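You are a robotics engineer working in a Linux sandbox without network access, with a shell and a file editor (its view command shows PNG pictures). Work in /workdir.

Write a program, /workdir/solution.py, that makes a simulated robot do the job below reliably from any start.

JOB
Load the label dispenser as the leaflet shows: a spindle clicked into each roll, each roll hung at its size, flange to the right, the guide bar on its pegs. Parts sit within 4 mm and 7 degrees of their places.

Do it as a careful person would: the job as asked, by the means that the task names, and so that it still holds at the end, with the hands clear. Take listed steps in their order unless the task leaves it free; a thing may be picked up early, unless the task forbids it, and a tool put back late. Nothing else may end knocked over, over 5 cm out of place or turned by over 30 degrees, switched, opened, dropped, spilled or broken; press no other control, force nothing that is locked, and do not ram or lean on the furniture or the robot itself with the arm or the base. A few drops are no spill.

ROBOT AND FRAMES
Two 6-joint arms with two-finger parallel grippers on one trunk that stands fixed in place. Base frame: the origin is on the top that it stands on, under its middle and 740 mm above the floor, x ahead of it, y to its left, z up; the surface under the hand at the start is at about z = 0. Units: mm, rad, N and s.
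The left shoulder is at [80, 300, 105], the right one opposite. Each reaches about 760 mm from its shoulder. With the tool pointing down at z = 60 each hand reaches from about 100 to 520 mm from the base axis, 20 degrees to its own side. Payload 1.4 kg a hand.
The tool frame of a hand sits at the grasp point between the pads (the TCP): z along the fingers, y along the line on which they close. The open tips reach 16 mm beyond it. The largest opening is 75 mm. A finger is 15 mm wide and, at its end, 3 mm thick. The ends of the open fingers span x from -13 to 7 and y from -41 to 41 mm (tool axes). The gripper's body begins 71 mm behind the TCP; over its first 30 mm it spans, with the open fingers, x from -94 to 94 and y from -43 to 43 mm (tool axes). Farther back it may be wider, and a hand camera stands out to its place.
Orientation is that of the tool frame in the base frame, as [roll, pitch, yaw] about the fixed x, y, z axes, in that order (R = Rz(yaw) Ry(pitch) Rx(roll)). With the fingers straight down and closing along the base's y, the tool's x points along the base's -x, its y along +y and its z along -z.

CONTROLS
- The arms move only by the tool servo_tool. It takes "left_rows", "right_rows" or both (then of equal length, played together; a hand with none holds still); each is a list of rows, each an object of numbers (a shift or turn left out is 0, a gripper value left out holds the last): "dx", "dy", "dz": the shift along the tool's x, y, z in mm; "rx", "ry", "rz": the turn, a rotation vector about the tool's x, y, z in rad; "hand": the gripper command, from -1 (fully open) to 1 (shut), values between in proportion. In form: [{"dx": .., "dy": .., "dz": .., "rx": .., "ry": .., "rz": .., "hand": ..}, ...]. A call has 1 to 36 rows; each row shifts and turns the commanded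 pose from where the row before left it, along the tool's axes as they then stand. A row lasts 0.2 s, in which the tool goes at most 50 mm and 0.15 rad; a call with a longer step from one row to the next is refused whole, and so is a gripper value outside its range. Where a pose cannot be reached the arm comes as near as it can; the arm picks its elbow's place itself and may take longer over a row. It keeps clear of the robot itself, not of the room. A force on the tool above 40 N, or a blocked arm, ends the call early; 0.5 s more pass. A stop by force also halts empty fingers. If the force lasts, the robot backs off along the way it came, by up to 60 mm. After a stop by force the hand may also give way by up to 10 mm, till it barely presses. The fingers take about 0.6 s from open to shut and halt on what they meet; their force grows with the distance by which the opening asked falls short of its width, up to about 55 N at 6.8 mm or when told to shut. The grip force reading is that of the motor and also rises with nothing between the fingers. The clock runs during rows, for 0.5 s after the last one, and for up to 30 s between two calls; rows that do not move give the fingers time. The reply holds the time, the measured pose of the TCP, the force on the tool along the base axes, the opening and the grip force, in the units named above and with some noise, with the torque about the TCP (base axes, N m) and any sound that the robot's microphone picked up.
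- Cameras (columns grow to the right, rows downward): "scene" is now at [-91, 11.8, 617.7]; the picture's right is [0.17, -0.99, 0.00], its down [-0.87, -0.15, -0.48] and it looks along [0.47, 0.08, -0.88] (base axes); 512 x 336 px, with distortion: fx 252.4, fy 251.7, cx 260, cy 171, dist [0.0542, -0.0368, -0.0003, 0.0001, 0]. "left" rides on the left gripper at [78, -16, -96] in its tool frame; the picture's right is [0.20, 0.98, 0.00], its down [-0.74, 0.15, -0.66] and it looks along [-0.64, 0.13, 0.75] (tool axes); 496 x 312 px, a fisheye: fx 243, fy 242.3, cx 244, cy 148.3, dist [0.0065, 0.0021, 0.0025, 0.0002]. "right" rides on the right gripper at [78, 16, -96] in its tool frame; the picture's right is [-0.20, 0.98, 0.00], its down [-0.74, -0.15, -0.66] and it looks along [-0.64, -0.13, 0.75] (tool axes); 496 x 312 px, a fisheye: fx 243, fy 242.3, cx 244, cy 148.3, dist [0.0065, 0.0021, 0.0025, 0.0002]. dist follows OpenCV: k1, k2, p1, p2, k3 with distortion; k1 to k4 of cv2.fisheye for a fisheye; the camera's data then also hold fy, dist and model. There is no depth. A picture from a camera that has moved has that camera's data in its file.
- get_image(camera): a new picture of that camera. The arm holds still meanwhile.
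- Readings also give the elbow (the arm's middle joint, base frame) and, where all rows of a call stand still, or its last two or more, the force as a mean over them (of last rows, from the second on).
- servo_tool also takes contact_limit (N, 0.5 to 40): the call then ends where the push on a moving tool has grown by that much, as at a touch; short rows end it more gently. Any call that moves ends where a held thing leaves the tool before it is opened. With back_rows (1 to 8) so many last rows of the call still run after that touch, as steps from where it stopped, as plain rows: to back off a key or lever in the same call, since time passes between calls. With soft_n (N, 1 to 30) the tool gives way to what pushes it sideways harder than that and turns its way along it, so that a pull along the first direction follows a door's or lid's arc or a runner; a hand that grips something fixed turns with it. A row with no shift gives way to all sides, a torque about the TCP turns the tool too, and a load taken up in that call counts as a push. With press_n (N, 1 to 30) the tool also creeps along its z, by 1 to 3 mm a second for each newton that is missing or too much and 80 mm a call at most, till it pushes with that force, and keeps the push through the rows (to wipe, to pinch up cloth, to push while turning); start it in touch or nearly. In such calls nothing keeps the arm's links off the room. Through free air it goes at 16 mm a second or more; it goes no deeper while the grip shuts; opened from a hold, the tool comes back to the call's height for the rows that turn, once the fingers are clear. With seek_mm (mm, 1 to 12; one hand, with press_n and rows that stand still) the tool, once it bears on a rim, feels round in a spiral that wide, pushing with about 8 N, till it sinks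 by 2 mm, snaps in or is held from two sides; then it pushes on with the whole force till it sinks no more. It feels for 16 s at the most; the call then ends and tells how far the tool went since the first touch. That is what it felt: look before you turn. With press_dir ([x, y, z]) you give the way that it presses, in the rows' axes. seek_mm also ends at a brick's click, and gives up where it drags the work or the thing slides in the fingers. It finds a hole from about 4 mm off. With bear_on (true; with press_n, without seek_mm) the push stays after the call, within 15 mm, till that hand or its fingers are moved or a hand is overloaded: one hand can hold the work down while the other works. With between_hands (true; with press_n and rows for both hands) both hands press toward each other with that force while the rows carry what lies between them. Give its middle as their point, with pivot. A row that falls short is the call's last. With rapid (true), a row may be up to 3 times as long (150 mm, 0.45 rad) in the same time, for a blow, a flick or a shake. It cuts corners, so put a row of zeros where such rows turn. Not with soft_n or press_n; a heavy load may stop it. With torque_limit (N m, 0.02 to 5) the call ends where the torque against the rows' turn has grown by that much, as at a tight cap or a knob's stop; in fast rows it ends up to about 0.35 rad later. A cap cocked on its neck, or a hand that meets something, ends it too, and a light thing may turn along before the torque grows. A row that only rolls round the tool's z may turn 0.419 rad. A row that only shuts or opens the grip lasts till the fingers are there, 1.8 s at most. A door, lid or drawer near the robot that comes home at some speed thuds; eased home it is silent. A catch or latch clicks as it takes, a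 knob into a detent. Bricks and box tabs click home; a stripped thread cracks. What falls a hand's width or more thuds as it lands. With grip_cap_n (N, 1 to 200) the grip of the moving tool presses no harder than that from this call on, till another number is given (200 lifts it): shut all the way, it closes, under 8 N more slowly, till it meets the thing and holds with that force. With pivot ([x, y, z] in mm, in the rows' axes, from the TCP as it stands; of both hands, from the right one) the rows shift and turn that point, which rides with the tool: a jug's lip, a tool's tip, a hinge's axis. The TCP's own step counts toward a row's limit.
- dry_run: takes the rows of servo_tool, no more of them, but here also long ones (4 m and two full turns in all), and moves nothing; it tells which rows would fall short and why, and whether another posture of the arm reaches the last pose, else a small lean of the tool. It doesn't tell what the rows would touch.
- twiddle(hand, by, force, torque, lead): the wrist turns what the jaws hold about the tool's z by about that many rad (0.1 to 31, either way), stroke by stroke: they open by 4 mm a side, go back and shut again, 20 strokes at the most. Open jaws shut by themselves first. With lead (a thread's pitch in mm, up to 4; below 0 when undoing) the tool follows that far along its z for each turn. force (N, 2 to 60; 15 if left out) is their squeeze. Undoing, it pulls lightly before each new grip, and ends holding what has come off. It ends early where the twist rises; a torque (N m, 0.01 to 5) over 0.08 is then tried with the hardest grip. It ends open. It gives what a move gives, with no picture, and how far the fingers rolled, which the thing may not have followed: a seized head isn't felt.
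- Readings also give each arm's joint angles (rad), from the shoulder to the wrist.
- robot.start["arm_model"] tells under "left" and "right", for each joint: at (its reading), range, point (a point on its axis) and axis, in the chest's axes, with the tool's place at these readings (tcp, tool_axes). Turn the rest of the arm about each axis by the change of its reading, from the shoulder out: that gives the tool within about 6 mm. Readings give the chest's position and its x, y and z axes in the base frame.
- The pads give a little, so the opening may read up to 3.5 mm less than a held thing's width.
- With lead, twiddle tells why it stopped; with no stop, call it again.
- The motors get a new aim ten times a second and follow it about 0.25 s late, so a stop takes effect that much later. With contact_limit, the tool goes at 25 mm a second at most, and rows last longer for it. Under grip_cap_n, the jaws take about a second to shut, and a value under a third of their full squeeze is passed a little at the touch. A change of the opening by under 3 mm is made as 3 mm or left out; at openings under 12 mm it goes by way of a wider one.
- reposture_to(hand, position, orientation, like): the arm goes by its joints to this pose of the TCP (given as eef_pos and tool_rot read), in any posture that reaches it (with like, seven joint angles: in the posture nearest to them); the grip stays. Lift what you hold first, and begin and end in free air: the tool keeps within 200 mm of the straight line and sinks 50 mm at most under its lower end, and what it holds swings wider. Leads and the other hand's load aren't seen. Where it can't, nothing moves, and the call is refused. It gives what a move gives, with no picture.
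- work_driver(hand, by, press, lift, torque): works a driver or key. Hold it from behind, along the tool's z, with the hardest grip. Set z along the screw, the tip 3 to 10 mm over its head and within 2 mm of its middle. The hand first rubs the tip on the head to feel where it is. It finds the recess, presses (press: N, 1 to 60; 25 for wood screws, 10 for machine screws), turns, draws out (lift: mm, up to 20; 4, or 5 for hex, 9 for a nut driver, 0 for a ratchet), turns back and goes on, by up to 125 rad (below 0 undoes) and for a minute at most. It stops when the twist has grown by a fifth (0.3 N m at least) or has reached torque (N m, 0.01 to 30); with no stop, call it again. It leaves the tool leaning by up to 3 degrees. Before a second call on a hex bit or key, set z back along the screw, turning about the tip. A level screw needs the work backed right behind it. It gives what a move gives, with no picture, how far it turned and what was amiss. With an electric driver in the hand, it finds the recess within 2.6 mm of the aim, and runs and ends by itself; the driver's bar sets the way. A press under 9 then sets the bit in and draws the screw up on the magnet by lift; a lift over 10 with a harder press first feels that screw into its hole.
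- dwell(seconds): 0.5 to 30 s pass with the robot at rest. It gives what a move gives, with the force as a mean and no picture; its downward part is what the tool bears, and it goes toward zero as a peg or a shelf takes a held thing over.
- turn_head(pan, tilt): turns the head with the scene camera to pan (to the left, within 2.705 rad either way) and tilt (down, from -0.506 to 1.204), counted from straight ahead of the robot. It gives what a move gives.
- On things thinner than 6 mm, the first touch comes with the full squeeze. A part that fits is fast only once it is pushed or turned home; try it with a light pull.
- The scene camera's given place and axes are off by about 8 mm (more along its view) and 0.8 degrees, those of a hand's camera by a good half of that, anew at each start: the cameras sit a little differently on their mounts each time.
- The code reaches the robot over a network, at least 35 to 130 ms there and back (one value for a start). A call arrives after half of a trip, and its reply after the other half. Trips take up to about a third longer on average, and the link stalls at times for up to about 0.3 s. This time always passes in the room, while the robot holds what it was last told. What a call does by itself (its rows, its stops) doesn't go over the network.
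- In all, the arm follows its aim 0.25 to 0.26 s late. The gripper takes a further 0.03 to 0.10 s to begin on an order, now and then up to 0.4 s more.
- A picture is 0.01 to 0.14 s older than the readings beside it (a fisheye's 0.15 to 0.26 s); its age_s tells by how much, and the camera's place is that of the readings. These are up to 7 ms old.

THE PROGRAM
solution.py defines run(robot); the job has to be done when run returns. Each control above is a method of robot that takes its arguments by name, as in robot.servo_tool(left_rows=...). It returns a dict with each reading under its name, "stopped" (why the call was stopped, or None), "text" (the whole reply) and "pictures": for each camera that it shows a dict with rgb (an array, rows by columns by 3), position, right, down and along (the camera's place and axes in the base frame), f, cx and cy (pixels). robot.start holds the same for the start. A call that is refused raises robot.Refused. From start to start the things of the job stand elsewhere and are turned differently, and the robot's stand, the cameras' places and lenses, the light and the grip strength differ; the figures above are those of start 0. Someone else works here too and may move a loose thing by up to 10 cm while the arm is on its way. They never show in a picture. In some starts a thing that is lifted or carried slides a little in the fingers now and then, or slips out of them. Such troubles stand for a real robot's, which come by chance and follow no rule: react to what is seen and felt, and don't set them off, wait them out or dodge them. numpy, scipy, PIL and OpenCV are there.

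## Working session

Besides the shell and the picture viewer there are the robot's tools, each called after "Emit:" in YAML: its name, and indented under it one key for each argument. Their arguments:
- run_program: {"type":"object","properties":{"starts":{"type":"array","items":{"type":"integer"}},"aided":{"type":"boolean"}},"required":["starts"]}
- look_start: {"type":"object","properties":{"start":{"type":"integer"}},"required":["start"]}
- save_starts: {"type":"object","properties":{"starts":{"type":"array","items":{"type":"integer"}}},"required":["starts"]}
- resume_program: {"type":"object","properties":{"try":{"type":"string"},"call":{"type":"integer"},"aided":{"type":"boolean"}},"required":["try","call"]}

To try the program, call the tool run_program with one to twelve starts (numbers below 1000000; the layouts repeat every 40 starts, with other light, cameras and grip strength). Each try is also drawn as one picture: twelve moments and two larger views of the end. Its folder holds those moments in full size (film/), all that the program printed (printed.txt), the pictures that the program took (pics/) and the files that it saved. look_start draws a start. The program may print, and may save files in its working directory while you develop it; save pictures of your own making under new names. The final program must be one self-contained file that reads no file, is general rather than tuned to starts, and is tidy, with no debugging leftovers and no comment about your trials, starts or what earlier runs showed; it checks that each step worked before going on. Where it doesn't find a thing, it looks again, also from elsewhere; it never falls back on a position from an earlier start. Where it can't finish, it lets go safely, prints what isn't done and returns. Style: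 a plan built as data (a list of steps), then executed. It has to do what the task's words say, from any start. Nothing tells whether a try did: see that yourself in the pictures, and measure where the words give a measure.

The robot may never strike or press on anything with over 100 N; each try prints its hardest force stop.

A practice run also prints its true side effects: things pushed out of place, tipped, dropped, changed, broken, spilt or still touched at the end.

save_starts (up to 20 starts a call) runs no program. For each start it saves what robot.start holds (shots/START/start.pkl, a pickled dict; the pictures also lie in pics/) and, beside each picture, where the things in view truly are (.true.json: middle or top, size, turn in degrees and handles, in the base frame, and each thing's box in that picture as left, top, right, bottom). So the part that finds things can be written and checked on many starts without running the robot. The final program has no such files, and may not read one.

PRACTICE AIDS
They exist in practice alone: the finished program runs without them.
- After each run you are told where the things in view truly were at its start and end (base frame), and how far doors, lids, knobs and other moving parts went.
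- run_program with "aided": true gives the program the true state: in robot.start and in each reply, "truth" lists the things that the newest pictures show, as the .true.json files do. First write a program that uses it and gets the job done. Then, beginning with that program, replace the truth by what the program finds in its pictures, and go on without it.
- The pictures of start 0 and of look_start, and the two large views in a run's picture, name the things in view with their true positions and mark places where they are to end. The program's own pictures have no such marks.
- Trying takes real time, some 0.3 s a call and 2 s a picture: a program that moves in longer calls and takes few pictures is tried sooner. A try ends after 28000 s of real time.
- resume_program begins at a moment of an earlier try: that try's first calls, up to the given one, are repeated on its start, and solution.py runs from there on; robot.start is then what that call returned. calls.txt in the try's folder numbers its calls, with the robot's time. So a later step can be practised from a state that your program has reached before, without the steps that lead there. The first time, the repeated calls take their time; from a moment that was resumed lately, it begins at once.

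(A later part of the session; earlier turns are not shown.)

```bash
cd /workdir && ls && wc -l src/*.py && cat src/a_geom.py src/b_vision.py
```

```text
__pycache__
bld.sh
cal.py
cam.py
d0.txt
d1.txt
dev.py
dry.out
dry.py
dry_old.out
e.py
e1.py
e2.py
e3.py
e4.py
e5.py
e6.py
e7.py
ed.py
fg.py
fitd.pkl
fitd.py
fits.py
hs.py
k1.py
kin.py
lay
lib0.py
mk.sh
mock.py
mont.py
o1.txt
o2.txt
old_vision.py
p.py
pics
pl.py
r.py
recs0.pkl
recs21.pkl
rs.sh
runs
shots
solution.py
src
src_024
start0
sv.py
t.py
t0.py
t1.py
tab.py
tones.py
top.py
tplot.py
tr.sh
up.py
v
x.py
x1.py
x2.py
y.py
zoom.py
  195 src/a_geom.py
  204 src/b_vision.py
   99 src/c_things.py
  100 src/d_arm.py
  198 src/e_motion.py
  124 src/f_find.py
  337 src/g_cell.py
  118 src/h_calib.py
  176 src/i_grips.py
  239 src/j_skills.py
  213 src/k_steps.py
 2003 total
import copy
import itertools
from collections import namedtuple
from contextlib import suppress
from functools import lru_cache

import cv2
import numpy as np
from scipy import ndimage
from scipy.linalg import block_diag
from scipy.optimize import least_squares
from scipy.spatial import ConvexHull
from scipy.spatial.transform import Rotation


class Trouble(Exception):
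    """A step did not go as meant; the text says what was seen or felt."""


# ---------------------------------------------------------------- poses (mm, rad, 4 x 4 matrices)

DEG = np.pi / 180
EX, EY, EZ = np.eye(3)


def unit(v):
    v = np.asarray(v, float)
    return v / np.maximum(np.linalg.norm(v, axis=-1, keepdims=True), 1e-9)


def norm(v):
    return float(np.linalg.norm(v))


def pose(R=None, p=(0, 0, 0)):
    T = np.eye(4)
    if R is not None:
        T[:3, :3] = R
    T[:3, 3] = p
    return T


def shift(x=0.0, y=0.0, z=0.0):
    return pose(None, (x, y, z))


def turn(vector):
    return pose(cv2.Rodrigues(np.asarray(vector, float))[0])


def turn_of(T):
    return Rotation.from_matrix(T[:3, :3]).as_rotvec()


def inv(T):
    return pose(T[:3, :3].T, -T[:3, :3].T @ T[:3, 3])


def apply(T, points):
    return np.asarray(points, float) @ T[:3, :3].T + T[:3, 3]


def nudge(T, d):
    """T shifted by d[:3] and turned by d[3:] about its own origin, both along the outer axes."""
    return pose(turn(d[3:])[:3, :3] @ T[:3, :3], T[:3, 3] + d[:3])


def gap(A, B):
    """The nudge that takes B to A."""
    return np.r_[A[:3, 3] - B[:3, 3], turn_of(A @ inv(B))]


def apart(A, B):
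    return norm(A[:3, 3] - B[:3, 3])


def frame(p, z, y=EY):
    """The pose at p with this z axis, its y axis as near to y as can be."""
    z = unit(z)
    x = np.cross(y, z)
    x = unit(x if norm(x) > 1e-6 else np.cross(np.roll(z, 1) + 0.1, z))
    return pose(np.column_stack([x, np.cross(z, x), z]), p)


def heading(angle, tilt=np.pi / 2):
    """The direction that leans from straight up by tilt, toward this angle about z."""
    return np.array([np.cos(angle) * np.sin(tilt), np.sin(angle) * np.sin(tilt), np.cos(tilt)])


def angle_between(a, b):
    return float(np.arccos(np.clip(unit(a) @ unit(b), -1, 1)))


def around(n):
    return np.arange(n) * 2 * np.pi / n


# ---------------------------------------------------------------- solids and shapes

class Solid:
    """A convex body of one colour."""

    def __init__(self, corners, colour=None, planes=None):
        self.corners, self.colour = np.asarray(corners, float), colour
        self.planes = np.unique(ConvexHull(corners).equations.round(4), axis=0) if planes is None else planes

    def moved(self, T):
        normals = self.planes[:, :3] @ T[:3, :3].T
        return Solid(apply(T, self.corners), self.colour, np.c_[normals, self.planes[:, 3] - normals @ T[:3, 3]])

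    def distance(self, points):
        return (self.planes[:, :3] @ points.T + self.planes[:, 3:]).max(0)

    def entry(self, eye, rays, grow=0.0):
        """At which multiple of each ray from the eye the solid, grown a little, begins; inf for a miss."""
        start = self.planes[:, :3] @ eye + self.planes[:, 3] - grow
        rate = self.planes[:, :3] @ rays.T
        t = -start[:, None] / np.where(np.abs(rate) < 1e-9, 1e-9, rate)
        near, far = np.where(rate < 0, t, 0).max(0), np.where(rate >= 0, t, np.inf).min(0)
        return np.where(near < far, near, np.inf)

    def skin(self, step):
        """Points all over the surface, about a step apart; the corners are among them."""
        points = [self.corners]
        for a, b, c in self.corners[ConvexHull(self.corners).simplices]:
            n = int(2 * max(norm(a - b), norm(b - c), norm(c - a)) / step) + 1
            i, j = np.nonzero(np.add.outer(np.arange(n + 1), np.arange(n + 1)) <= n)
            points.append(a + np.outer(i, b - a) / n + np.outer(j, c - a) / n)
        points = np.vstack(points)
        faces = (np.abs(points @ self.planes[:, :3].T + self.planes[:, 3]) < 0.05).sum(1)
        points = points[np.argsort(-faces, kind="stable")]
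        first = np.unique(np.floor(points / step), axis=0, return_index=True)[1]
        return np.vstack([self.corners, points[first]])


def box(xs, ys, zs, colour=None):
    return Solid(list(itertools.product(xs, ys, zs)), colour)


def line(a, b, step=3.0):
    """Points along an edge, each followed by the edge's direction."""
    a, b = np.array(a, float), np.array(b, float)
    n = max(1, int(round(norm(b - a) / step)))
    return np.c_[a + (b - a) * ((np.arange(n) + 0.5) / n)[:, None], np.tile(unit(b - a), (n, 1))]


def chain(corners, step=3.0):
    return np.vstack([line(a, b, step) for a, b in zip(corners, corners[1:])])


def rectangle(xs, ys, z, step=4.0):
    return chain([(xs[i], ys[j], z) for i, j in ((0, 0), (1, 0), (1, 1), (0, 1), (0, 0))], step)


def circle(x, y, z, radius, n=None):
    a = around(n or int(12 + 1.5 * radius))
    c, s, o = np.cos(a), np.sin(a), np.zeros(len(a))
    return np.c_[np.c_[c, s, o] * radius + (x, y, z), -s, c, o]


class Drum(Solid):
    """A round solid along z, with the radius r0 at z0 and r1 at z1."""

    def __init__(self, r0, z0, r1, z1, colour=None, x=0.0, y=0.0):
        self.wall = x, y, r0, z0, r1, z1
        self.rims = np.vstack([circle(x, y, z0, r0), circle(x, y, z1, r1)])
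        n = 24 if r0 > 15 else 16
        super().__init__(np.vstack([circle(x, y, z0, r0, n), circle(x, y, z1, r1, n)])[:, :3], colour)

    def flanks(self, eye):
        """The two lines along which the wall turns away from the eye."""
        x, y, r0, z0, r1, z1 = self.wall
        e = eye - (x, y, z0)
        cosine = (r0 + (r1 - r0) * e[2] / (z1 - z0)) / max(np.hypot(e[0], e[1]), 1e-6)
        ways = [heading(np.arctan2(e[1], e[0]) + side * np.arccos(cosine)) for side in (-1, 1) if abs(cosine) < 0.97]
        return [line(r0 * way + (x, y, z0), r1 * way + (x, y, z1), 2.0) for way in ways]


class Shape:
    """A kind of thing: its solids, the edges that show on it, and thin marks that only have a colour."""

    def __init__(self, solids, edges=(), marks=()):
        self.solids, self.marks = list(solids), list(marks)
        self.drums = [s for s in self.solids if isinstance(s, Drum)]
        self.edges = np.vstack(list(edges) + [d.rims for d in self.drums])
        self.corners = np.vstack([s.corners for s in self.solids])
        self.colour, self.colours = self.solids[0].colour, {s.colour for s in self.solids}
        self.radius = np.linalg.norm(self.edges[:, :3], axis=1).mean()

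    def outline(self, eye):
        """The edge points that are seen from the eye, with their directions."""
        points = np.vstack([self.edges] + [f for d in self.drums for f in d.flanks(eye)])
        return points[np.min([s.entry(eye, points[:, :3] - eye, -0.2) for s in self.solids], axis=0) > 1]


# ---------------------------------------------------------------- pictures

WOOD = np.array([0.39, 0.60, 0.0])      # the desk's log red/green, log green/blue and log light

# How much a pixel speaks for a colour (1 or more: fully; -1 or less: against), from its two tints and its light.
COLOURS = {
    "desk": lambda a, b, light: np.minimum((a - 0.23) / 0.05, (b - 0.27) / 0.06),
    "orange": lambda a, b, light: np.minimum((a - np.minimum(0.52, 0.25 + 0.42 * b)) / 0.06, (b - a / 3) / 0.08),
    "red": lambda a, b, light: np.minimum((a - np.maximum(1.5 * b, 0) - 0.12) / 0.15, (0.4 - b) / 0.12),
    "blue": lambda a, b, light: np.maximum((-0.22 - a - b) / 0.15, np.minimum((a - b - 0.15) / 0.1, 0)),
    "grey": lambda a, b, light: (0.3 - np.abs(a + b - 0.05)) / 0.12,
    "white": lambda a, b, light: np.minimum((0.3 - np.abs(a + b - 0.1)) / 0.12, (light + 0.35) / 0.4),
    "black": lambda a, b, light: np.minimum((0.4 - np.abs(a + b - 0.12)) / 0.15, (-0.15 - light) / 0.3),
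    "pine": lambda a, b, light: np.maximum(np.minimum(np.minimum(0.27 - a, b - 0.19), 0.13 - a + 0.4 * b) / 0.04,
                                           np.minimum(np.maximum(a - b + 0.02, 0.27 - b) / 0.08, 0)),
    "card": lambda a, b, light: (a - 0.13) / 0.08,
    "hole": lambda a, b, light: (0.1 - light) / 0.3,
}


def sample(image, uv, outside=0):
    shape = uv.shape[:-1]
    uv = uv.reshape(-1, 2).astype(np.float32)
    uv = np.vstack([uv, np.zeros((512 - len(uv) % 512, 2), np.float32)]).reshape(-1, 512, 2)
    got = cv2.remap(image, uv, None, cv2.INTER_LINEAR, borderValue=outside)
    return got.reshape((-1,) + image.shape[2:])[:int(np.prod(shape))].reshape(shape + image.shape[2:])


def camera_pose(picture):
    axes = np.column_stack([picture["right"], picture["down"], picture["along"]])
    return pose(Rotation.from_matrix(axes).as_matrix(), picture["position"])


def tones_of(picture):
    """Each pixel's two tints and its light."""
    log = np.log(cv2.GaussianBlur(np.asarray(picture["rgb"], np.float32), (0, 0), 0.6) + 8)
    return np.dstack([log[..., 0] - log[..., 1], log[..., 1] - log[..., 2], log[..., 1]])


def wood_tones(picture):
    """A sample of the tones of the desk's wood in a picture: they tell the camera's colour cast."""
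    tones = tones_of(picture)[::6, ::6]
    return tones[(np.abs(tones[..., :2] - WOOD[:2]) < (0.15, 0.25)).all(-1)]


class View:
    """One picture with its lens. T is the camera's pose; depth holds how far each pixel sees unhindered."""

    def __init__(self, picture, T, wood):
        self.T = T
        self.f = np.array([picture["f"], picture.get("fy", picture["f"])])
        self.c = np.array([picture["cx"], picture["cy"]])
        self.k = np.array(picture["dist"], float)
        self.fisheye = picture["model"] == "fisheye"
        self.rgb = cv2.GaussianBlur(np.asarray(picture["rgb"], np.float32), (0, 0), 0.6)
        self.size = np.array(self.rgb.shape[1::-1])
        self.rays = self.rays_of(np.moveaxis(np.indices(self.size), 0, -1).transpose(1, 0, 2))
        self.depth = np.pad(1e4 * (self.rays[2:-2, 2:-2, 2] > np.cos(59 * DEG)), 2).astype(np.float32)
        self.tones = np.moveaxis(tones_of(picture) - wood + WOOD, -1, 0)
        self.maps = {}

    def like(self, colour):
        if colour not in self.maps:
            self.maps[colour] = np.clip(COLOURS[colour](*self.tones), -1, 1).astype(np.float32)
        return self.maps[colour]

    def bend(self, t):
        k, t2 = self.k, t * t
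        return 1 + t2 * (k[0] + t2 * (k[1] + (t2 * (k[2] + t2 * k[3]) if self.fisheye else 0)))

    def rays_of(self, uv):
        """The directions of these pixels, in the camera's frame."""
        d = (np.asarray(uv, float) - self.c) / self.f
        t = r = np.maximum(np.linalg.norm(d, axis=-1), 1e-9)
        for _ in range(4):
            t = r / self.bend(t)
        t = t if self.fisheye else np.arctan(t)
        return np.concatenate([d * (np.sin(t) / r)[..., None], np.cos(t)[..., None]], -1)

    def pixels(self, points):
        X = apply(inv(self.T), points)
        r = np.maximum(np.hypot(X[..., 0], X[..., 1]), 1e-9)
        t = np.arctan2(r, X[..., 2])
        t = t if self.fisheye else np.tan(np.minimum(t, 1.0))
        return X[..., :2] * (t * self.bend(t) / r)[..., None] * self.f + self.c

    def shows(self, points):
        return sample(self.depth, self.pixels(points)) > np.linalg.norm(points - self.T[:3, 3], axis=-1)

    def window(self, points, border):
        uv = self.pixels(points)
        return (np.clip(uv.min(0) - border, 0, self.size).astype(int),
                np.clip(uv.max(0) + border + 1, 0, self.size).astype(int))

    def behind(self, solids, grow):
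        """This view, with nothing seen behind these solids, grown by so many mm."""
        view = copy.copy(self)
        view.depth = depth = self.depth.copy()
        for solid in solids:
            c = solid.corners
            (u0, v0), (u1, v1) = self.window((c[:, None] + c[::3]).reshape(-1, 3) / 2, 6 + 2 * grow)
            rays = self.rays[v0:v1:2, u0:u1:2]
            if rays.size:
                found = solid.moved(inv(self.T)).entry(np.zeros(3), rays.reshape(-1, 3), grow)
                found = np.where(found > 0, found, np.inf).reshape(rays.shape[:2]).repeat(2, 0).repeat(2, 1)
                depth[v0:v1, u0:u1] = np.minimum(depth[v0:v1, u0:u1], found[:v1 - v0, :u1 - u0])
        return view


def match(view, shape, T, reach, level=True):
    """Slides the shape's coloured picture at T by up to reach (mm) to where it suits best.

    Gives the area that speaks for it there, less that of its colour close around it; the share of its unhidden area
    that this is; and the pose: at the same height if level, else at the same distance from the camera."""
    eye, distance = view.T[:3, 3], apart(T, view.T)
    scale = view.f[0] / distance
    rim = int(2 + 5 * scale)
    lo, hi = view.window(apply(T, shape.corners), rim + 1)
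    stride = int(np.sqrt(np.prod(hi - lo) / 2500)) + 1
    rays = view.rays[lo[1]:hi[1]:stride, lo[0]:hi[0]:stride]
    if not rays.size:
        return 0.0, 0.0, T
    local, bodies = inv(T) @ view.T, shape.solids + shape.marks
    hits = np.array([b.entry(local[:3, 3], rays.reshape(-1, 3) @ local[:3, :3].T) for b in bodies])
    inside = np.isfinite(hits.min(0)).reshape(rays.shape[:2])
    colours = np.array([b.colour for b in bodies])[hits.argmin(0)].reshape(inside.shape)
    n = int(reach * scale) + 1
    wide = np.arange(lo[1] - n, hi[1] + n), np.arange(lo[0] - n, hi[0] + n)
    wide = np.ix_(np.clip(wide[0], 0, view.size[1] - 1), np.clip(wide[1], 0, view.size[0] - 1))
    free = (view.depth[wide] > distance - 12).astype(np.float32)

    def covered(image, mask):
        stamp = np.zeros((hi - lo)[::-1], np.float32)
        stamp[::stride, ::stride] = mask * (stride / scale) ** 2
        return cv2.matchTemplate(image, stamp, cv2.TM_CCORR)

    outside = ndimage.distance_transform_edt(~inside) * stride
    score = sum(covered(view.like(colour)[wide] * free, inside & (colours == colour)) for colour in set(colours[inside]))
    score = score - covered(np.maximum(view.like(shape.colour)[wide], 0) * (view.depth[wide] > 5e3),
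                            (outside > 1.5) & (outside <= rim))
    whole, steps = inside.sum() * (stride / scale) ** 2 + 1e-6, np.arange(-n, n + 1)
    v, u = np.unravel_index(np.argmax(score - 0.03 * whole * np.hypot(steps, steps[:, None]) / n), score.shape)
    ray = view.T[:3, :3] @ view.rays_of(view.pixels(T[:3, 3]) + (u - n, v - n))
    length = (T[2, 3] - eye[2]) / ray[2] if level and ray[2] < -0.2 else distance
    share = score[v, u] / max(covered(free, inside)[v, u], 0.4 * whole)
    return float(score[v, u]), float(share), pose(T[:3, :3], eye + ray * length)


def edge_peaks(view, uv, normal, reach):
    """Offsets along the normals, and strengths from 0 to 1, of the colour steps near these pixels."""
    steps = np.arange(-reach - 1.5, reach + 1.6, 0.5)
    spots = uv[:, None] + steps[:, None] * normal[:, None]
    along = normal[:, None, ::-1] * (1, -1)
    colours = sum(sample(view.rgb, spots + k * along) for k in (-1, 0, 1)) / 3
    change, hue = colours[:, 4:] - colours[:, :-4], unit(colours[:, 2:-2] + 8)
    g = np.sqrt(9 * (change ** 2).sum(2) - 8 * (change * hue).sum(2) ** 2)   # a shadow leaves the hue as it is
    left, mid, right = g[:, :-2], g[:, 1:-1], g[:, 2:]
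    peak = (mid > left) & (mid >= right)
    offsets = steps[3:-3] + 0.25 * (left - right) / np.minimum(left + right - 2 * mid, -1e-6) * peak
    contrast = mid / (colours.mean(axis=(1, 2))[:, None] + 25)
    return offsets, np.clip((contrast - 0.07) / 0.3, 0, 1) * peak * np.sqrt(mid / (g.max(1, keepdims=True) + 1e-6))


EDGE_DOUBT = 0.25       # by how many mm a thing may look larger or smaller than it is
Fit = namedtuple("Fit", "T support seen information")


def fit(view, shape, T, spread, blurs=(3, 2, 1.4, 1, 0.8, 0.7)):
    """Lays the shape's edges on the picture's, from T on. spread (6 x 6) says how far the pose may be from T."""
    prior, start, swell = block_diag(np.linalg.inv(spread), (shape.radius / EDGE_DOUBT) ** 2), T, 0.0
    for blur in blurs:
        edges = shape.outline(apply(inv(T), view.T[:3, 3]))
        shown = view.shows(apply(T, edges[:, :3]))
        if shown.sum() < 12:
            return Fit(start, 0.0, 0.0, np.zeros((6, 6)))
        points, ways = edges[shown, :3] * (1 + swell), edges[shown, 3:]
        uv = view.pixels(apply(T, points))
        normal = unit((view.pixels(apply(T, points + 0.5 * ways)) - uv)[:, ::-1] * (1, -1))
        offsets, strength = edge_peaks(view, uv, normal, np.ceil(2.5 * blur))
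        J = np.stack([((view.pixels(apply(nudge(T, d[:6]), points * (1 + d[6]))) - uv) * normal).sum(1) / d.max()
                      for d in np.diag([0.1] * 3 + [0.001] * 4)], 1)
        step = np.zeros(7)
        for _ in range(6):
            weights = strength * np.exp(-0.5 * ((offsets - (J @ step)[:, None]) / blur) ** 2)
            total = weights.sum(1)
            trust = total / (total + 0.15)
            weighted = J.T * trust / (2 * blur) ** 2
            aim = (weights * offsets).sum(1) / (total + 1e-9)
            step = np.linalg.solve(weighted @ J + prior, weighted @ aim - prior @ np.r_[gap(T, start), swell])
        T, swell = nudge(T, step[:6]), swell + step[6]
    H = weighted @ J
    return Fit(T, float(trust.mean()), float(shown.mean()), H[:6, :6] - np.outer(H[6, :6], H[6, :6]) / (H + prior)[6, 6])


def spread(mm, degrees, axes=np.eye(4), place=None):
    """A pose's uncertainty: so many mm along, and degrees about, the axes of a frame.

    With the pose's place given, those axes run through the frame's origin, else through the pose's own."""
    effect = np.kron(np.eye(2), axes[:3, :3])
    if place is not None:
        effect[:3, 3:] = np.cross(axes[:3, :3].T, place - axes[:3, 3]).T
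    return effect @ np.diag(np.r_[np.ones(3) * mm, np.ones(3) * degrees * DEG] ** 2) @ effect.T
```

```bash
cd /workdir && cat src/c_things.py src/d_arm.py
```

```text
# ---------------------------------------------------------------- the things of the job

SIZES = {"white": "M", "black": "L", "blue": "XL"}
ROLL_RADIUS, ROLL_HALF, BAR_HALF, PLATE = 28.0, 10.0, 6.0, 10.5
SEATED = 2.0            # how far a clicked spindle's middle lies from its roll's, toward the flange
SLOT_PITCH, SLOT_HEIGHT, PEG = 72.0, 51.5, np.array([108.0, -40.0, 14.6])
HOLE_PITCH, BLOCK_HEIGHT = 80.0, 18.0


def spindle_solids(z=0.0):
    """Upper stub, flange, lower stub, barrel and the barrel's chamfer."""
    return [Drum(r0, z0 + z, r1, z1 + z, "orange") for r0, z0, r1, z1 in (
        (5.8, 11, 5.8, 25.5), (20, 8.2, 20, 11), (5.8, -25.5, 5.8, -10), (11.8, -7.6, 11.8, 8.2), (9, -10, 11.8, -7.6))]


def roll_shape(colour, spindle=()):
    rings = [circle(0, 0, z, r) for z in (-ROLL_HALF, ROLL_HALF) for r in (14, 12)]
    core = Drum(14, -ROLL_HALF - 0.1, 14, ROLL_HALF + 0.1, "card")
    return Shape([Drum(ROLL_RADIUS, -ROLL_HALF, ROLL_RADIUS, ROLL_HALF, colour), *spindle[:3]], rings, [core])


def block_shape(half, hole):
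    xs, ys, places = (-115, 115), (-half, half), (-HOLE_PITCH, 0, HOLE_PITCH)
    return Shape([box(xs, ys, (0, BLOCK_HEIGHT), "pine")],
                 [rectangle(xs, ys, z, 6) for z in (0, BLOCK_HEIGHT)] + [circle(x, 0, BLOCK_HEIGHT, hole) for x in places],
                 [Drum(hole, 1, hole, BLOCK_HEIGHT + 0.1, "hole", x) for x in places])


def bar_shape():
    xs, ys, zs = (-118, 118), (-7, 7), (-BAR_HALF, BAR_HALF)
    return Shape([box(xs, ys, zs, "red")],
                 [rectangle(xs, ys, z) for z in zs] + [circle(x, 0, z, 3.2) for x in (-PEG[0], PEG[0]) for z in zs]
                 + [line((x, y, zs[0]), (x, y, zs[1])) for x in xs for y in ys])


def dispenser_shape():
    """Origin under the middle slot; x runs from M to XL, y from the labels to the back."""
    plate, label = ((-125, 125), (-70, 45)), (-70, -50.6)
    half = [(28, PLATE), (16, 63), (9.2, 63), (6.4, 57.5), (6.4, 45.6)]       # of a wall: from its foot into its notch
    profile = half + [(-y, z) for y, z in half[::-1]]
    solids, marks = [box(*plate, (0, PLATE), "grey")], []
    edges = [rectangle(*plate, z, 6) for z in (0, PLATE)]
    for slot, colour in zip((-SLOT_PITCH, 0, SLOT_PITCH), SIZES):
        edges.append(rectangle((slot - 20, slot + 20), label, PLATE))
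        marks.append(box((slot - 20, slot + 20), label, (1, PLATE + 0.1), colour))
        for side in (-1, 1):
            xs = slot + side * 13.5, slot + side * 18.5
            edges += [chain([(x, y, z) for y, z in profile], 4) for x in xs]
            edges += [line((xs[0], y, z), (xs[1], y, z), 5) for y, z in profile[1:-1]]
            solids += [Solid([(x, s * y, z) for x in xs for y, z in half + [(6.4, PLATE)]], "grey") for s in (-1, 1)]
            solids.append(box(xs, (-8, 8), (PLATE, half[-1][1]), "grey"))
    for x in (-PEG[0], PEG[0]):
        solids += [Drum(7.5, PLATE, 7.5, PEG[2], "grey", x, PEG[1]), Drum(2.8, PEG[2], 2.8, 33, "grey", x, PEG[1])]
    return Shape(solids, edges, marks)


SPINDLE = Shape(spindle_solids())
ROLLS = {colour: roll_shape(colour) for colour in SIZES}
TOPPED = {colour: roll_shape(colour, spindle_solids(SEATED + 1)) for colour in SIZES}      # the spindle stands loose
LOADED = {colour: roll_shape(colour, spindle_solids(SEATED)) for colour in SIZES}
LOADING_BLOCK, SPINDLE_BLOCK = block_shape(33, 10), block_shape(22, 7)
BAR, DISPENSER = bar_shape(), dispenser_shape()
CONE, DISH = Shape([Drum(17.5, -21, 14, 21, "white")]), Shape([Drum(29, -5.5, 29, 5.5, "grey")])


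class Thing:
    """T is its pose, None while that is unknown; near tells whether a hand's camera has confirmed it."""

    def __init__(self, name, shape, T=None):
        self.name, self.shape, self.T, self.near, self.sought = name, shape, T, False, False
        self.failures, self.viewed = 0, []      # troubles with it; postures from which it was inspected
        self.letdowns = []                      # poses at which it was taken to be, but was not found

    def solids(self):
        return [solid.moved(self.T) for solid in self.shape.solids]

    def guises(self):
        """The shapes in which it may turn up: a spindle that has not clicked may drop into a roll, or out of it."""
        pair = ROLLS.get(self.shape.colour), TOPPED.get(self.shape.colour)
        return pair if self.shape in pair else (self.shape,)

    def lost(self, how):
        self.letdowns.append(self.T)
        self.near, self.sought = False, not self.near
        return Trouble(f"the {self.name} {how}")


def aligned(shape, T, like):
    """Of the poses in which the shape looks as at T, the one nearest to like."""
    if shape in (BAR, LOADING_BLOCK, SPINDLE_BLOCK):
        return T if T[:3, 0] @ like[:3, 0] > 0 else T @ turn(np.pi * EZ)
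    flipped = shape in ROLLS.values() and T[:3, 2] @ like[:3, 2] < -0.2
    return frame(T[:3, 3], -T[:3, 2] if flipped else T[:3, 2], like[:3, 1]) if shape.drums == shape.solids else T


def differs(A, B, mm, degrees):
    return apart(A, B) > mm or norm(turn_of(inv(A) @ B)) > degrees * DEG


# ---------------------------------------------------------------- an arm: joints and body

LIMITS = np.array([[-2.58, 3.01], [-1.535, 2.059], [0.5, 3.054], [-1.535, 1.535], [0.035, 3.106], [-2.059, 2.059]])
UPPER_ARM, FOREARM, WRIST, TOOL = 264.0, (245.0, 60.0), 74.0, (166.3, 44.0)
BASES = {"left": np.array([60.0, 300.0, 105.0]), "right": np.array([60.0, -300.0, 105.0])}
MIRROR = {"left": -1, "right": 1}
TOOL_ON_ROLL = shift(TOOL[0], 0, -TOOL[1]) @ turn(np.pi / 2 * EY)
PLATES = {side: box((18, 102), (base[1] - 104, base[1] + 104), (0, 8)) for side, base in BASES.items()}
OPEN = 75.0


def links(side, q):
    """The frames of base, upper arm, forearm, wrist and tool."""
    s = MIRROR[side]
    base = pose(None, BASES[side]) @ turn(s * q[0] * EZ)
    upper = base @ shift(20) @ turn(q[1] * EY)
    fore = upper @ shift(0, 0, UPPER_ARM) @ turn((q[2] - np.pi / 2) * EY)
    wrist = fore @ shift(FOREARM[0], 0, FOREARM[1]) @ turn(q[3] * EY) @ shift(WRIST)
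    tool = wrist @ turn(s * (np.pi / 2 - q[4]) * EZ) @ turn(s * q[5] * EX) @ TOOL_ON_ROLL
    return np.array([base, upper, fore, wrist, tool])


def joints(side, T):
    """The joint angles for a tool pose, or for many at once; nan where it is too far."""
    s, R = MIRROR[side], T[..., :3, :3]
    w = T[..., :3, 3] - TOOL[1] * R[..., 0] - TOOL[0] * R[..., 2] - BASES[side]
    yaw = np.arctan2(w[..., 1], w[..., 0])
    c, n = np.cos(yaw)[..., None], np.sin(yaw)[..., None]
    ahead, across = c * R[..., 0, :] + n * R[..., 1, :], c * R[..., 1, :] - n * R[..., 0, :]
    pitch = np.arctan2(-R[..., 2, 2], ahead[..., 2])
    u, v = np.hypot(w[..., 0], w[..., 1]) - 20 - WRIST * np.cos(pitch), w[..., 2] + WRIST * np.sin(pitch)
    a, b, d = UPPER_ARM, np.hypot(*FOREARM), np.hypot(u, v)
    with np.errstate(invalid="ignore"):
        shoulder = np.arctan2(u, v) - np.arccos((a * a + d * d - b * b) / (2 * a * d))
        elbow = np.pi - np.arccos((a * a + b * b - d * d) / (2 * a * b)) + np.arctan2(FOREARM[1], FOREARM[0])
    wrist = (pitch - shoulder - elbow + 1.5 * np.pi) % (2 * np.pi) - np.pi
    return np.stack([s * yaw, shoulder, elbow, wrist, np.pi / 2 - s * np.arcsin(np.clip(across[..., 2], -1, 1)),
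                     s * np.arctan2(across[..., 0], across[..., 1])], -1)


class Limb:
    """A solid that moves with one of an arm's frames, with points on its skin and the room that it needs."""

    def __init__(self, link, solid, step, room):
        self.link, self.solid, self.room, self.points = link, solid, room, solid.skin(step)
        self.centre = (solid.corners.min(0) + solid.corners.max(0)) / 2
        self.radius = np.linalg.norm(solid.corners - self.centre, axis=1).max()


def finger(side):
    """One finger's three pieces, with its pad at y = 0. A section: z, the far edge's x, pad's set-back, back."""
    sections = (16, -5, 0, 3), (-8, -22, 0, 8), (-35, -47, 1, 20), (-50, -80, 2, 28), (-71, -80, 2, 31)
    return [Limb(4, Solid([(x, side * y, z) for z, far, *ys in part for x in (far, 7) for y in ys]), step, room)
            for part, step, room in ((sections[:2], 2.5, 0), (sections[1:3], 4, 1), (sections[2:], 7, 3))]


FINGERS = {side: finger(side) for side in (-1, 1)}
HANDS = {side: [Limb(4, box((-94, 8), (-43, 43), (-102, -60)), 9, 4),
                Limb(4, box((8, 66), (-20, 20), (-112, -92)), 9, 4),
                Limb(4, box((62, 96), (16 * s - 16, 16 * s + 16), (-114, -80)), 7, 4),
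                Limb(4, Drum(30, -195, 30, -102, x=-44), 14, 5)] for side, s in MIRROR.items()}
ARM = [Limb(0, Drum(52, -105, 52, 35), 30, 8), Limb(1, box((-36, 36), (-46, 46), (25, 300)), 25, 8),
       Limb(2, box((-35, 60), (-46, 46), (-35, 92)), 25, 8), Limb(2, box((40, 275), (-36, 36), (28, 92)), 22, 8),
       Limb(3, box((-74, 32), (-34, 34), (-30, 78)), 16, 6)]


def hand_limbs(side, T, width, load=()):
    """The limbs of a hand at the tool pose T, each with its frame; load holds limbs with frames in the tool's."""
    return ([(limb, T) for limb in HANDS[side]] + [(limb, T @ at) for limb, at in load]
            + [(limb, T @ shift(0, s * width / 2)) for s in (-1, 1) for limb in FINGERS[s]])


def solids_of(limbs):
    return [limb.solid.moved(T) for limb, T in limbs]


class Room:
    """Solids that limbs have to keep clear of."""

    def __init__(self, solids):
        self.solids = list(solids)
        self.planes = np.vstack([s.planes for s in self.solids])
        self.starts = np.cumsum([0] + [len(s.planes) for s in self.solids[:-1]])

    def clearance(self, limbs, most=20.0, least=0.0):
        """The narrowest gap, up to most; the search ends once it is under least."""
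        centres = np.array([T[:3, :3] @ limb.centre + T[:3, 3] for limb, T in limbs])
        bounds = np.maximum.reduceat(centres @ self.planes[:, :3].T + self.planes[:, 3], self.starts, axis=1)
        bounds -= np.array([limb.radius + limb.room for limb, _ in limbs])[:, None]
        near, placed = np.argwhere(bounds < most), {}
        for i, j in near[np.argsort(bounds[tuple(near.T)])]:
            if bounds[i, j] >= most or most < least:
                break
            limb, T = limbs[i]
            if i not in placed:
                placed[i] = apply(T, limb.points)
            most = min(most, self.solids[j].distance(placed[i]).min() - limb.room)
        return most
```

```bash
cd /workdir && cat src/e_motion.py src/f_find.py
```

```text
# ---------------------------------------------------------------- moving an arm

HOME = np.array([0, -0.55, 1.75, 0.1, np.pi / 2, 0])
FRICTION = np.array([0.27, 0.55, 0.6, 0.5, 0.42, 0.42]) * DEG     # how far a joint trails its aim
EFFORT = np.array([1, 1, 1, 0.6, 0.5, 0.4])                    # how much each joint's way counts
CHANCE = np.random.default_rng(0)
ROW_KEYS = ("dx", "dy", "dz", "rx", "ry", "rz")


class Grip:
    """A way to hold a thing: its pose in the tool's frame, its width there, and how much this way is disliked."""

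    def __init__(self, T, width, cost=0.0):
        self.T, self.width, self.cost = T, width, cost
        self.anchor = T                         # where the thing is expected between the fingers
        self.opening, self.release = min(OPEN, width + 16), width + 7


class Arm:
    """One arm: what it reads, what it was told, how it errs and what it holds."""

    def __init__(self, robot, side):
        self.robot, self.side = robot, side
        self.read(robot.start)
        self.first, self.aim, self.friction, self.sag = self.q, self.q, FRICTION, np.zeros(6)
        self.offsets, self.footing = np.zeros(6), np.eye(4)     # how the joints and the base differ from the readings
        self.mount = inv(self.T) @ camera_pose(robot.start["pictures"][side])
        self.load = self.grip = None            # the thing held, and how
        self.fumbles, self.balks = 0, []        # troubles since it was grasped; tool poses that were not got to
        self.trail = []                         # postures passed

    def read(self, reply):
        R = Rotation.from_euler("xyz", reply[self.side + "_tool_rot"]).as_matrix()
        self.q = joints(self.side, pose(R, reply[self.side + "_eef_pos"]))
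        self.width, self.force = reply[self.side + "_width"], np.array(reply[self.side + "_force"])
        self.readings = [list(reply[f"{self.side}_{name}"]) for name in ("eef_pos", "tool_rot", "joint angles")]

    def frames(self, q):
        return self.footing @ links(self.side, q + self.offsets)

    @property
    def T(self):
        return self.frames(self.q)[4]

    def solve(self, T):
        return joints(self.side, inv(self.footing) @ T) - self.offsets

    def leeway(self, q):
        """How far the joint nearest to its limit is from it."""
        room = np.minimum(q - LIMITS[:, 0] + np.minimum(self.offsets, 0), LIMITS[:, 1] - q - np.maximum(self.offsets, 0))
        return np.nan_to_num(room.min(-1), nan=-1.0)

    def burden(self):
        return carried(self.load.shape, self.grip.T) if self.load else ()

    def solids(self, q=None, width=None):
        frames = self.frames(self.q if q is None else q)
        return solids_of(hand_limbs(self.side, frames[4], self.width if width is None else width)
                         + [(limb, frames[limb.link]) for limb in ARM])

    def clearance(self, q, room, width, load=(), most=20.0, least=0.0):
        """The narrowest gap between this arm at q and the room or the robot."""
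        frames = self.frames(q)
        limbs = hand_limbs(self.side, frames[4], width, load) + [(limb, frames[limb.link]) for limb in ARM[1:]]
        return self.crowding(frames, width, load, room.clearance(limbs, most, least), least)

    def crowding(self, frames, width, load=(), most=20.0, least=0.0):
        """The narrowest gap between the hand and the bases and upper arms, with the other arm at home."""
        for side, base in BASES.items():
            if most >= least and norm((frames[4][:3, 3] - base)[:2]) < 270:
                near = frames if side == self.side else links(side, HOME)
                room = Room([PLATES[side], *solids_of([(limb, near[limb.link]) for limb in ARM[:2]])])
                most = room.clearance(hand_limbs(self.side, frames[4], width, load), most, least)
        return most

    def rows(self, aim, pace):
        """Rows from the present aim straight through joint space, pace mm each, eased at both ends."""
        A, B = links(self.side, self.aim)[4], links(self.side, aim)[4]
        length = max(apart(A, B), 330 * norm(turn_of(inv(A) @ B)), 480 * np.abs(aim - self.aim).max())
        for n in itertools.count(int(length / pace) + 1):
            speeds = np.minimum(np.minimum(np.arange(1, n + 1), np.arange(n, 0, -1)), 2)
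            poses = [A] + [links(self.side, self.aim + (aim - self.aim) * f)[4] for f in speeds.cumsum() / speeds.sum()]
            steps = np.array([gap(inv(P) @ Q, np.eye(4)) for P, Q in zip(poses, poses[1:])])
            if (np.linalg.norm(steps.reshape(-1, 2, 3), axis=2) < (pace, 0.145)).all():
                self.aim = aim
                return [dict(zip(ROW_KEYS, step)) for step in steps.tolist()]

    def send(self, rows, **options):
        """Plays the rows; gives why they were stopped, if they were."""
        for first in range(0, len(rows), 36):
            reply = self.robot.servo_tool(**{self.side + "_rows": rows[first:first + 36]}, **options)
            self.read(reply)
            self.heard = reply["text"]
            if reply["stopped"]:
                self.aim = self.q
                return reply["stopped"]

    def move(self, postures, pace=45.0):
        """Through these postures, each aimed at so far beyond as the joints will trail; learns how far they did."""
        rows, at, lag = [], self.q, self.aim - self.q - self.sag
        for q in postures:
            step, way = np.abs(q - at), np.sign(q - at)
            most = self.friction + (0.8 * DEG if step.max() < 0.1 else 0)
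            lag = np.where(step > 0.05 * DEG, way * np.clip(way * lag, 0.8 * self.friction, most), lag)
            rows += self.rows(q + lag + self.sag, pace)
            at = q
        stopped = self.send(rows + [{}])
        if stopped:
            raise Trouble(f"the {self.side} arm was stopped: {stopped}")
        surprise = np.clip(self.aim - self.q - self.sag - way * self.friction, -0.4 * DEG, 0.4 * DEG) * (step > 2 * DEG)
        self.sag, self.friction = self.sag + 0.15 * surprise, self.friction + 0.06 * way * surprise

    def straight(self, T):
        """Postures along the straight line from here to the tool pose T."""
        step = gap(T, self.T)
        n = int(max(norm(step[:3]) / 35, norm(step[3:]) / 0.2)) + 1
        postures = [self.solve(nudge(self.T, step * (k + 1) / n)) for k in range(n)]
        if self.leeway(np.array(postures)).min() < -0.02:
            raise Trouble(f"the {self.side} arm does not reach")
        return postures

    def glide(self, T, within=None, pace=14.0):
        """Straight to T; corrects until the readings are within so many mm across, and thrice that in height."""
        for tries in range(9):
            self.move(self.straight(T), pace)
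            miss = norm(gap(T, self.T) * (1, 1, 1 / 3, 40, 40, 40))
            trace(*(['      glide', gap(T, self.T) * [1, 1, 1, 57, 57, 57]] if tries > 3 else ['cone']))
            if within is None or miss < within:
                return
            if tries > 1 and apart(T, self.T) > 7:
                break
        if apart(T, self.T) > 4.5:
            self.balks.append(T)
            raise Trouble(f"the {self.side} hand is held back")

    def open_to(self, width):
        for _ in range(3):
            if abs(self.width - width) < 2 or not self.send([{"hand": float(np.clip(1 - 2 * width / OPEN, -1, 1))}, {}]):
                break

    def press(self, force):
        """Pushes straight down for a moment."""
        self.send([{}] * 10, press_n=force, press_dir=(-self.T[2, :3]).tolist())
        self.aim = self.q

    def reset_aim(self):
        """After a press or a stop the motors' aim is not known: in free air, sets it to where the arm stands."""
        aim, (position, orientation, like) = self.q, self.readings
        self.read(self.robot.reposture_to(hand=self.side, position=position, orientation=orientation, like=like))
        self.aim = aim

    def holds(self, grip):
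        return grip.width - 5 < self.width < grip.width + 3


@lru_cache(maxsize=None)
def limbs_of(shape):
    return [Limb(4, solid, 4, 0) for solid in shape.solids]


def carried(shape, grip):
    return [(limb, grip) for limb in limbs_of(shape)]


def route(arm, goal, room, margin):
    """Postures from here to the goal that keep the margin, or near both ends as much as these do; or None."""
    width, load, ends = max(arm.width, 0), arm.burden(), (arm.q, goal)
    gaps = [arm.clearance(q, room, width, load, margin, -99) - 1.5 for q in ends]

    def free(a, b):
        n = int(np.abs(a - b).max() / 0.03) + 2
        for f in sorted(range(1, n + 1), key=lambda k: -(k & -k)):
            q = a + (b - a) * f / n
            need = min(margin, *(g + 70 * np.abs(q - end).max() for g, end in zip(gaps, ends)))
            if arm.clearance(q, room, width, load, need + 0.1, need) < need:
                return False
        return True

    if free(*ends):
        return [goal]
    vias = [arm.solve(shift(0, 0, up) @ arm.frames(q)[4] @ shift(0, 0, -back))
            for q in (*ends, (arm.q + goal) / 2) for up in (0, 40, 90, 160) for back in (0, 50)]
    vias += [CHANCE.dirichlet((0.5, 0.5, 0.5)) @ np.array([*ends, HOME]) + CHANCE.normal(0, 0.3, 6) for _ in range(120)]

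    def length(postures):
        return np.linalg.norm(np.diff(postures, axis=0) * EFFORT, axis=1).sum()

    vias = sorted((q for q in [*vias, *arm.trail[-4:], HOME] if arm.leeway(q) > 0.03), key=lambda q: length([arm.q, q, goal]))
    trees = [[arm.q]], [[goal]]         # free paths from either end
    for via, breadth in [(via, breadth) for breadth in (0, 4) for via in vias]:
        paths = [tree[:1] + sorted(tree[1:], key=lambda path: length([path[-1], via]))[:breadth] for tree in trees]
        paths = [next((path + [via] for path in near if free(path[-1], via)), None) for near in paths]
        if all(paths):
            return paths[0][1:] + paths[1][-2::-1]
        for tree, path in zip(trees, paths):
            tree += [path] * bool(path)


# ---------------------------------------------------------------- finding things in a picture

CELL = 4.0
GROUND = np.moveaxis(np.mgrid[-60:760:CELL, -700:760:CELL, 0:1][..., 0], 0, -1)
LEAFLET_LEAN, LEAFLET_HEIGHT = 0.5, 275.0
POST = Drum(50, 0, 40, 560)
STAND = [Drum(52, 0, 50, 28), box((-250, 0), (-45, 45), (0, 32)), *PLATES.values()]
DESK = box((-900, 1200), (-1200, 1200), (-100, 0))
Sighting = namedtuple("Sighting", "score T seen")


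def fences(view):
    """Solids for what bounds the desk: the leaning leaflets, the back wall and the wall on the left."""
    wood = ndimage.binary_opening((sample(view.like("desk"), view.pixels(GROUND)) > 0) & view.shows(GROUND))
    parts = ndimage.label(wood)[0]
    wood = (np.bincount(parts.ravel()) > 1500)[parts] & wood
    xs, ys = GROUND[:, 0, 0], GROUND[0, :, 1]
    foot = ndimage.grey_closing(np.maximum((wood * xs[:, None]).max(0), 400), int(110 / CELL))
    wall = np.percentile((wood * ys).max(1)[(xs > 220) & (xs < 600)], 70)
    solids = [box((foot.max() + 5, 1200), (-900, 900), (0, 900)), box((-400, 900), (wall, wall + 300), (0, 900))]
    for k in range(0, len(ys) - 6, 6):
        x = foot[k:k + 7].min()
        if x < foot.max() - 40 and ys[k] < wall - 30:
            solids.append(Solid([(x + d, y, z) for y in ys[[k, k + 6]] for d, z in (
                (0, 0), (LEAFLET_LEAN * LEAFLET_HEIGHT, LEAFLET_HEIGHT), (300, LEAFLET_HEIGHT), (300, 0))]))
    return solids


def spots(view, colour, size, count):
    """Places over the desk where the colour stands out in a patch of about this size."""
    level = GROUND + (0, 0, BLOCK_HEIGHT + 4)
    like = np.maximum(sample(view.like(colour), view.pixels(level)), 0) * view.shows(level) * (level[..., 0] < 600)
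    like = ndimage.gaussian_filter(like, size / CELL / 4) - ndimage.gaussian_filter(like, size / CELL / 2)
    peaks = (like == ndimage.maximum_filter(like, int(size / CELL))) & (like > 0.04)
    return level[peaks][np.argsort(-like[peaks])][:count]


def resting(shape, place, R, level=0.0):
    """The pose at this place in which the shape, turned by R, touches the level."""
    return pose(R, (place[0], place[1], level - (shape.corners @ R[2]).min()))


def leans(*tilts):
    """Turns that lean z by so many degrees, in so many directions."""
    return [frame((0, 0, 0), heading(a, tilt * DEG))[:3, :3] for tilt, n in tilts for a in around(n)]


def yaws(n, part=1.0):
    return [turn(a * part * EZ)[:3, :3] for a in around(n)]


FLAT = spread((12, 12, 1.2), (0.4, 0.4, 8))
LOOSE = spread((8, 8, 5), 10)


def pin_down(view, shape, T, allowed, level=True, known=False):
    """The shape fitted from T on, with a score from 0 to 1. For a thing already known its colour counts less."""
    blurs = (3, 2, 1.4, 1, 0.8, 0.7) if apart(T, view.T) < 400 else (1.5, 1, 0.8, 0.7)
    found = fit(view, shape, T, allowed, blurs)
    share = max(match(view, shape, found.T, 0, level)[1], 0)
    return Sighting(float(np.sqrt((share + 0.3 * known * (1 - share)) * found.support)), found.T, found.seen)


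RESTS = {SPINDLE: [(67, 14.7), (0, 28), (0, 30)], BAR: [(0, 6), (0, PEG[2] + 6)],
         **{shape: [(0, 10), (0, 28), (90, 28)] for shape in ROLLS.values()},
         **{shape: [(0, 28), (90, SLOT_HEIGHT), (90, 28)] for shape in (*TOPPED.values(), *LOADED.values())}}     # tilt in degrees, height


def steadied(view, shape, sighting, known):
    """The sighting, held to a known way of resting if that suits the picture as well."""
    eye, place, axis = view.T[:3, 3], sighting.T[:3, 3], sighting.T[:3, 2]
    for tilt, height in sorted(RESTS.get(shape, ()), key=lambda rest: abs(rest[1] - place[2])):
        if abs(angle_between(axis, EZ) / DEG - tilt) < 17 and abs(place[2] - height) < 8:
            way = np.arctan2(axis[1], axis[0])
            T = frame(place + (place - eye) * (height - place[2]) / (place[2] - eye[2]), heading(way, tilt * DEG),
                      sighting.T[:3, 1])
            held = pin_down(view, shape, T, spread((6, 6, 1), (15 / shape.radius, 15 / shape.radius, 8)), known=known)
            if held.score > sighting.score - 0.06:
                return held
    return sighting


Kind = namedtuple("Kind", "colour size turns allowed least")
KINDS = {
    DISPENSER: Kind("grey", 130, yaws(36), FLAT, 0.42),
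    LOADING_BLOCK: Kind("pine", 110, yaws(24, 0.5), FLAT, 0.2),
    SPINDLE_BLOCK: Kind("pine", 110, yaws(24, 0.5), FLAT, 0.2),
    BAR: Kind("red", 120, yaws(36, 0.5), spread((12, 12, 3), (1, 1, 8)), 0.35),
    CONE: Kind("white", 36, yaws(1), FLAT, 0.55),
    DISH: Kind("grey", 56, yaws(1), FLAT, 0.6),
    SPINDLE: Kind("orange", 36, leans((0, 1), (67, 16), (135, 8)), LOOSE, 0.4),
    **{shape: Kind(colour, 56, leans((0, 1), (20, 6), (36, 10), (62, 10), (90, 12)), LOOSE, 0.45)
       for colour, shape in ROLLS.items()},
    **{shape: Kind(colour, 56, leans((0, 1)), LOOSE, 0.45) for colour, shape in TOPPED.items()},
    **{shape: Kind(colour, 56, leans((0, 1), (35, 10), (90, 16), (145, 10)), LOOSE, 0.45)
       for colour, shape in LOADED.items()},
}


def find_at(view, shape, place, reach, others):
    """The shape near this place, in whichever way it rests on the desk or on the others (a Room)."""
    kind, guesses = KINDS[shape], []
    for R in kind.turns:
        start = resting(shape, place, R)
        guesses.append(match(view, shape, start, reach))
        if kind.allowed is not FLAT and R[2, 2] > 0.99:
            guesses.append(match(view, shape, shift(0, 0, 2.5 if shape is SPINDLE else BLOCK_HEIGHT) @ start, reach))
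    sightings = [Sighting(0.0, start, 0.0)]
    for _, share, T in sorted(guesses, key=lambda guess: -guess[0]):
        if share > 0.1 and len(sightings) < 5 and credible(shape, T, others):
            sightings.append(pin_down(view, shape, match(view, shape, T, 4)[2], kind.allowed))
    return max((s._replace(score=s.score * min(1, s.seen / 0.6)) for s in sightings), key=lambda s: s.score)


def credible(shape, T, others):
    """Whether the shape at T lies neither deep in one of the others nor in the air."""
    if KINDS[shape].allowed is FLAT:
        return min(s.distance(np.array([[*T[:2, 3], 4]]))[0] for s in others.solids) > 0
    standing = T[2, 2] > 0.97 and "orange" in shape.colours
    limbs = limbs_of(shape)
    room = others.clearance([(limb, T) for limb in (limbs[:2] if standing else limbs)], 25, -99)
    return room > -7 and (room < 8 + 14 * standing or apply(T, shape.corners)[:, 2].min() < 1)
```

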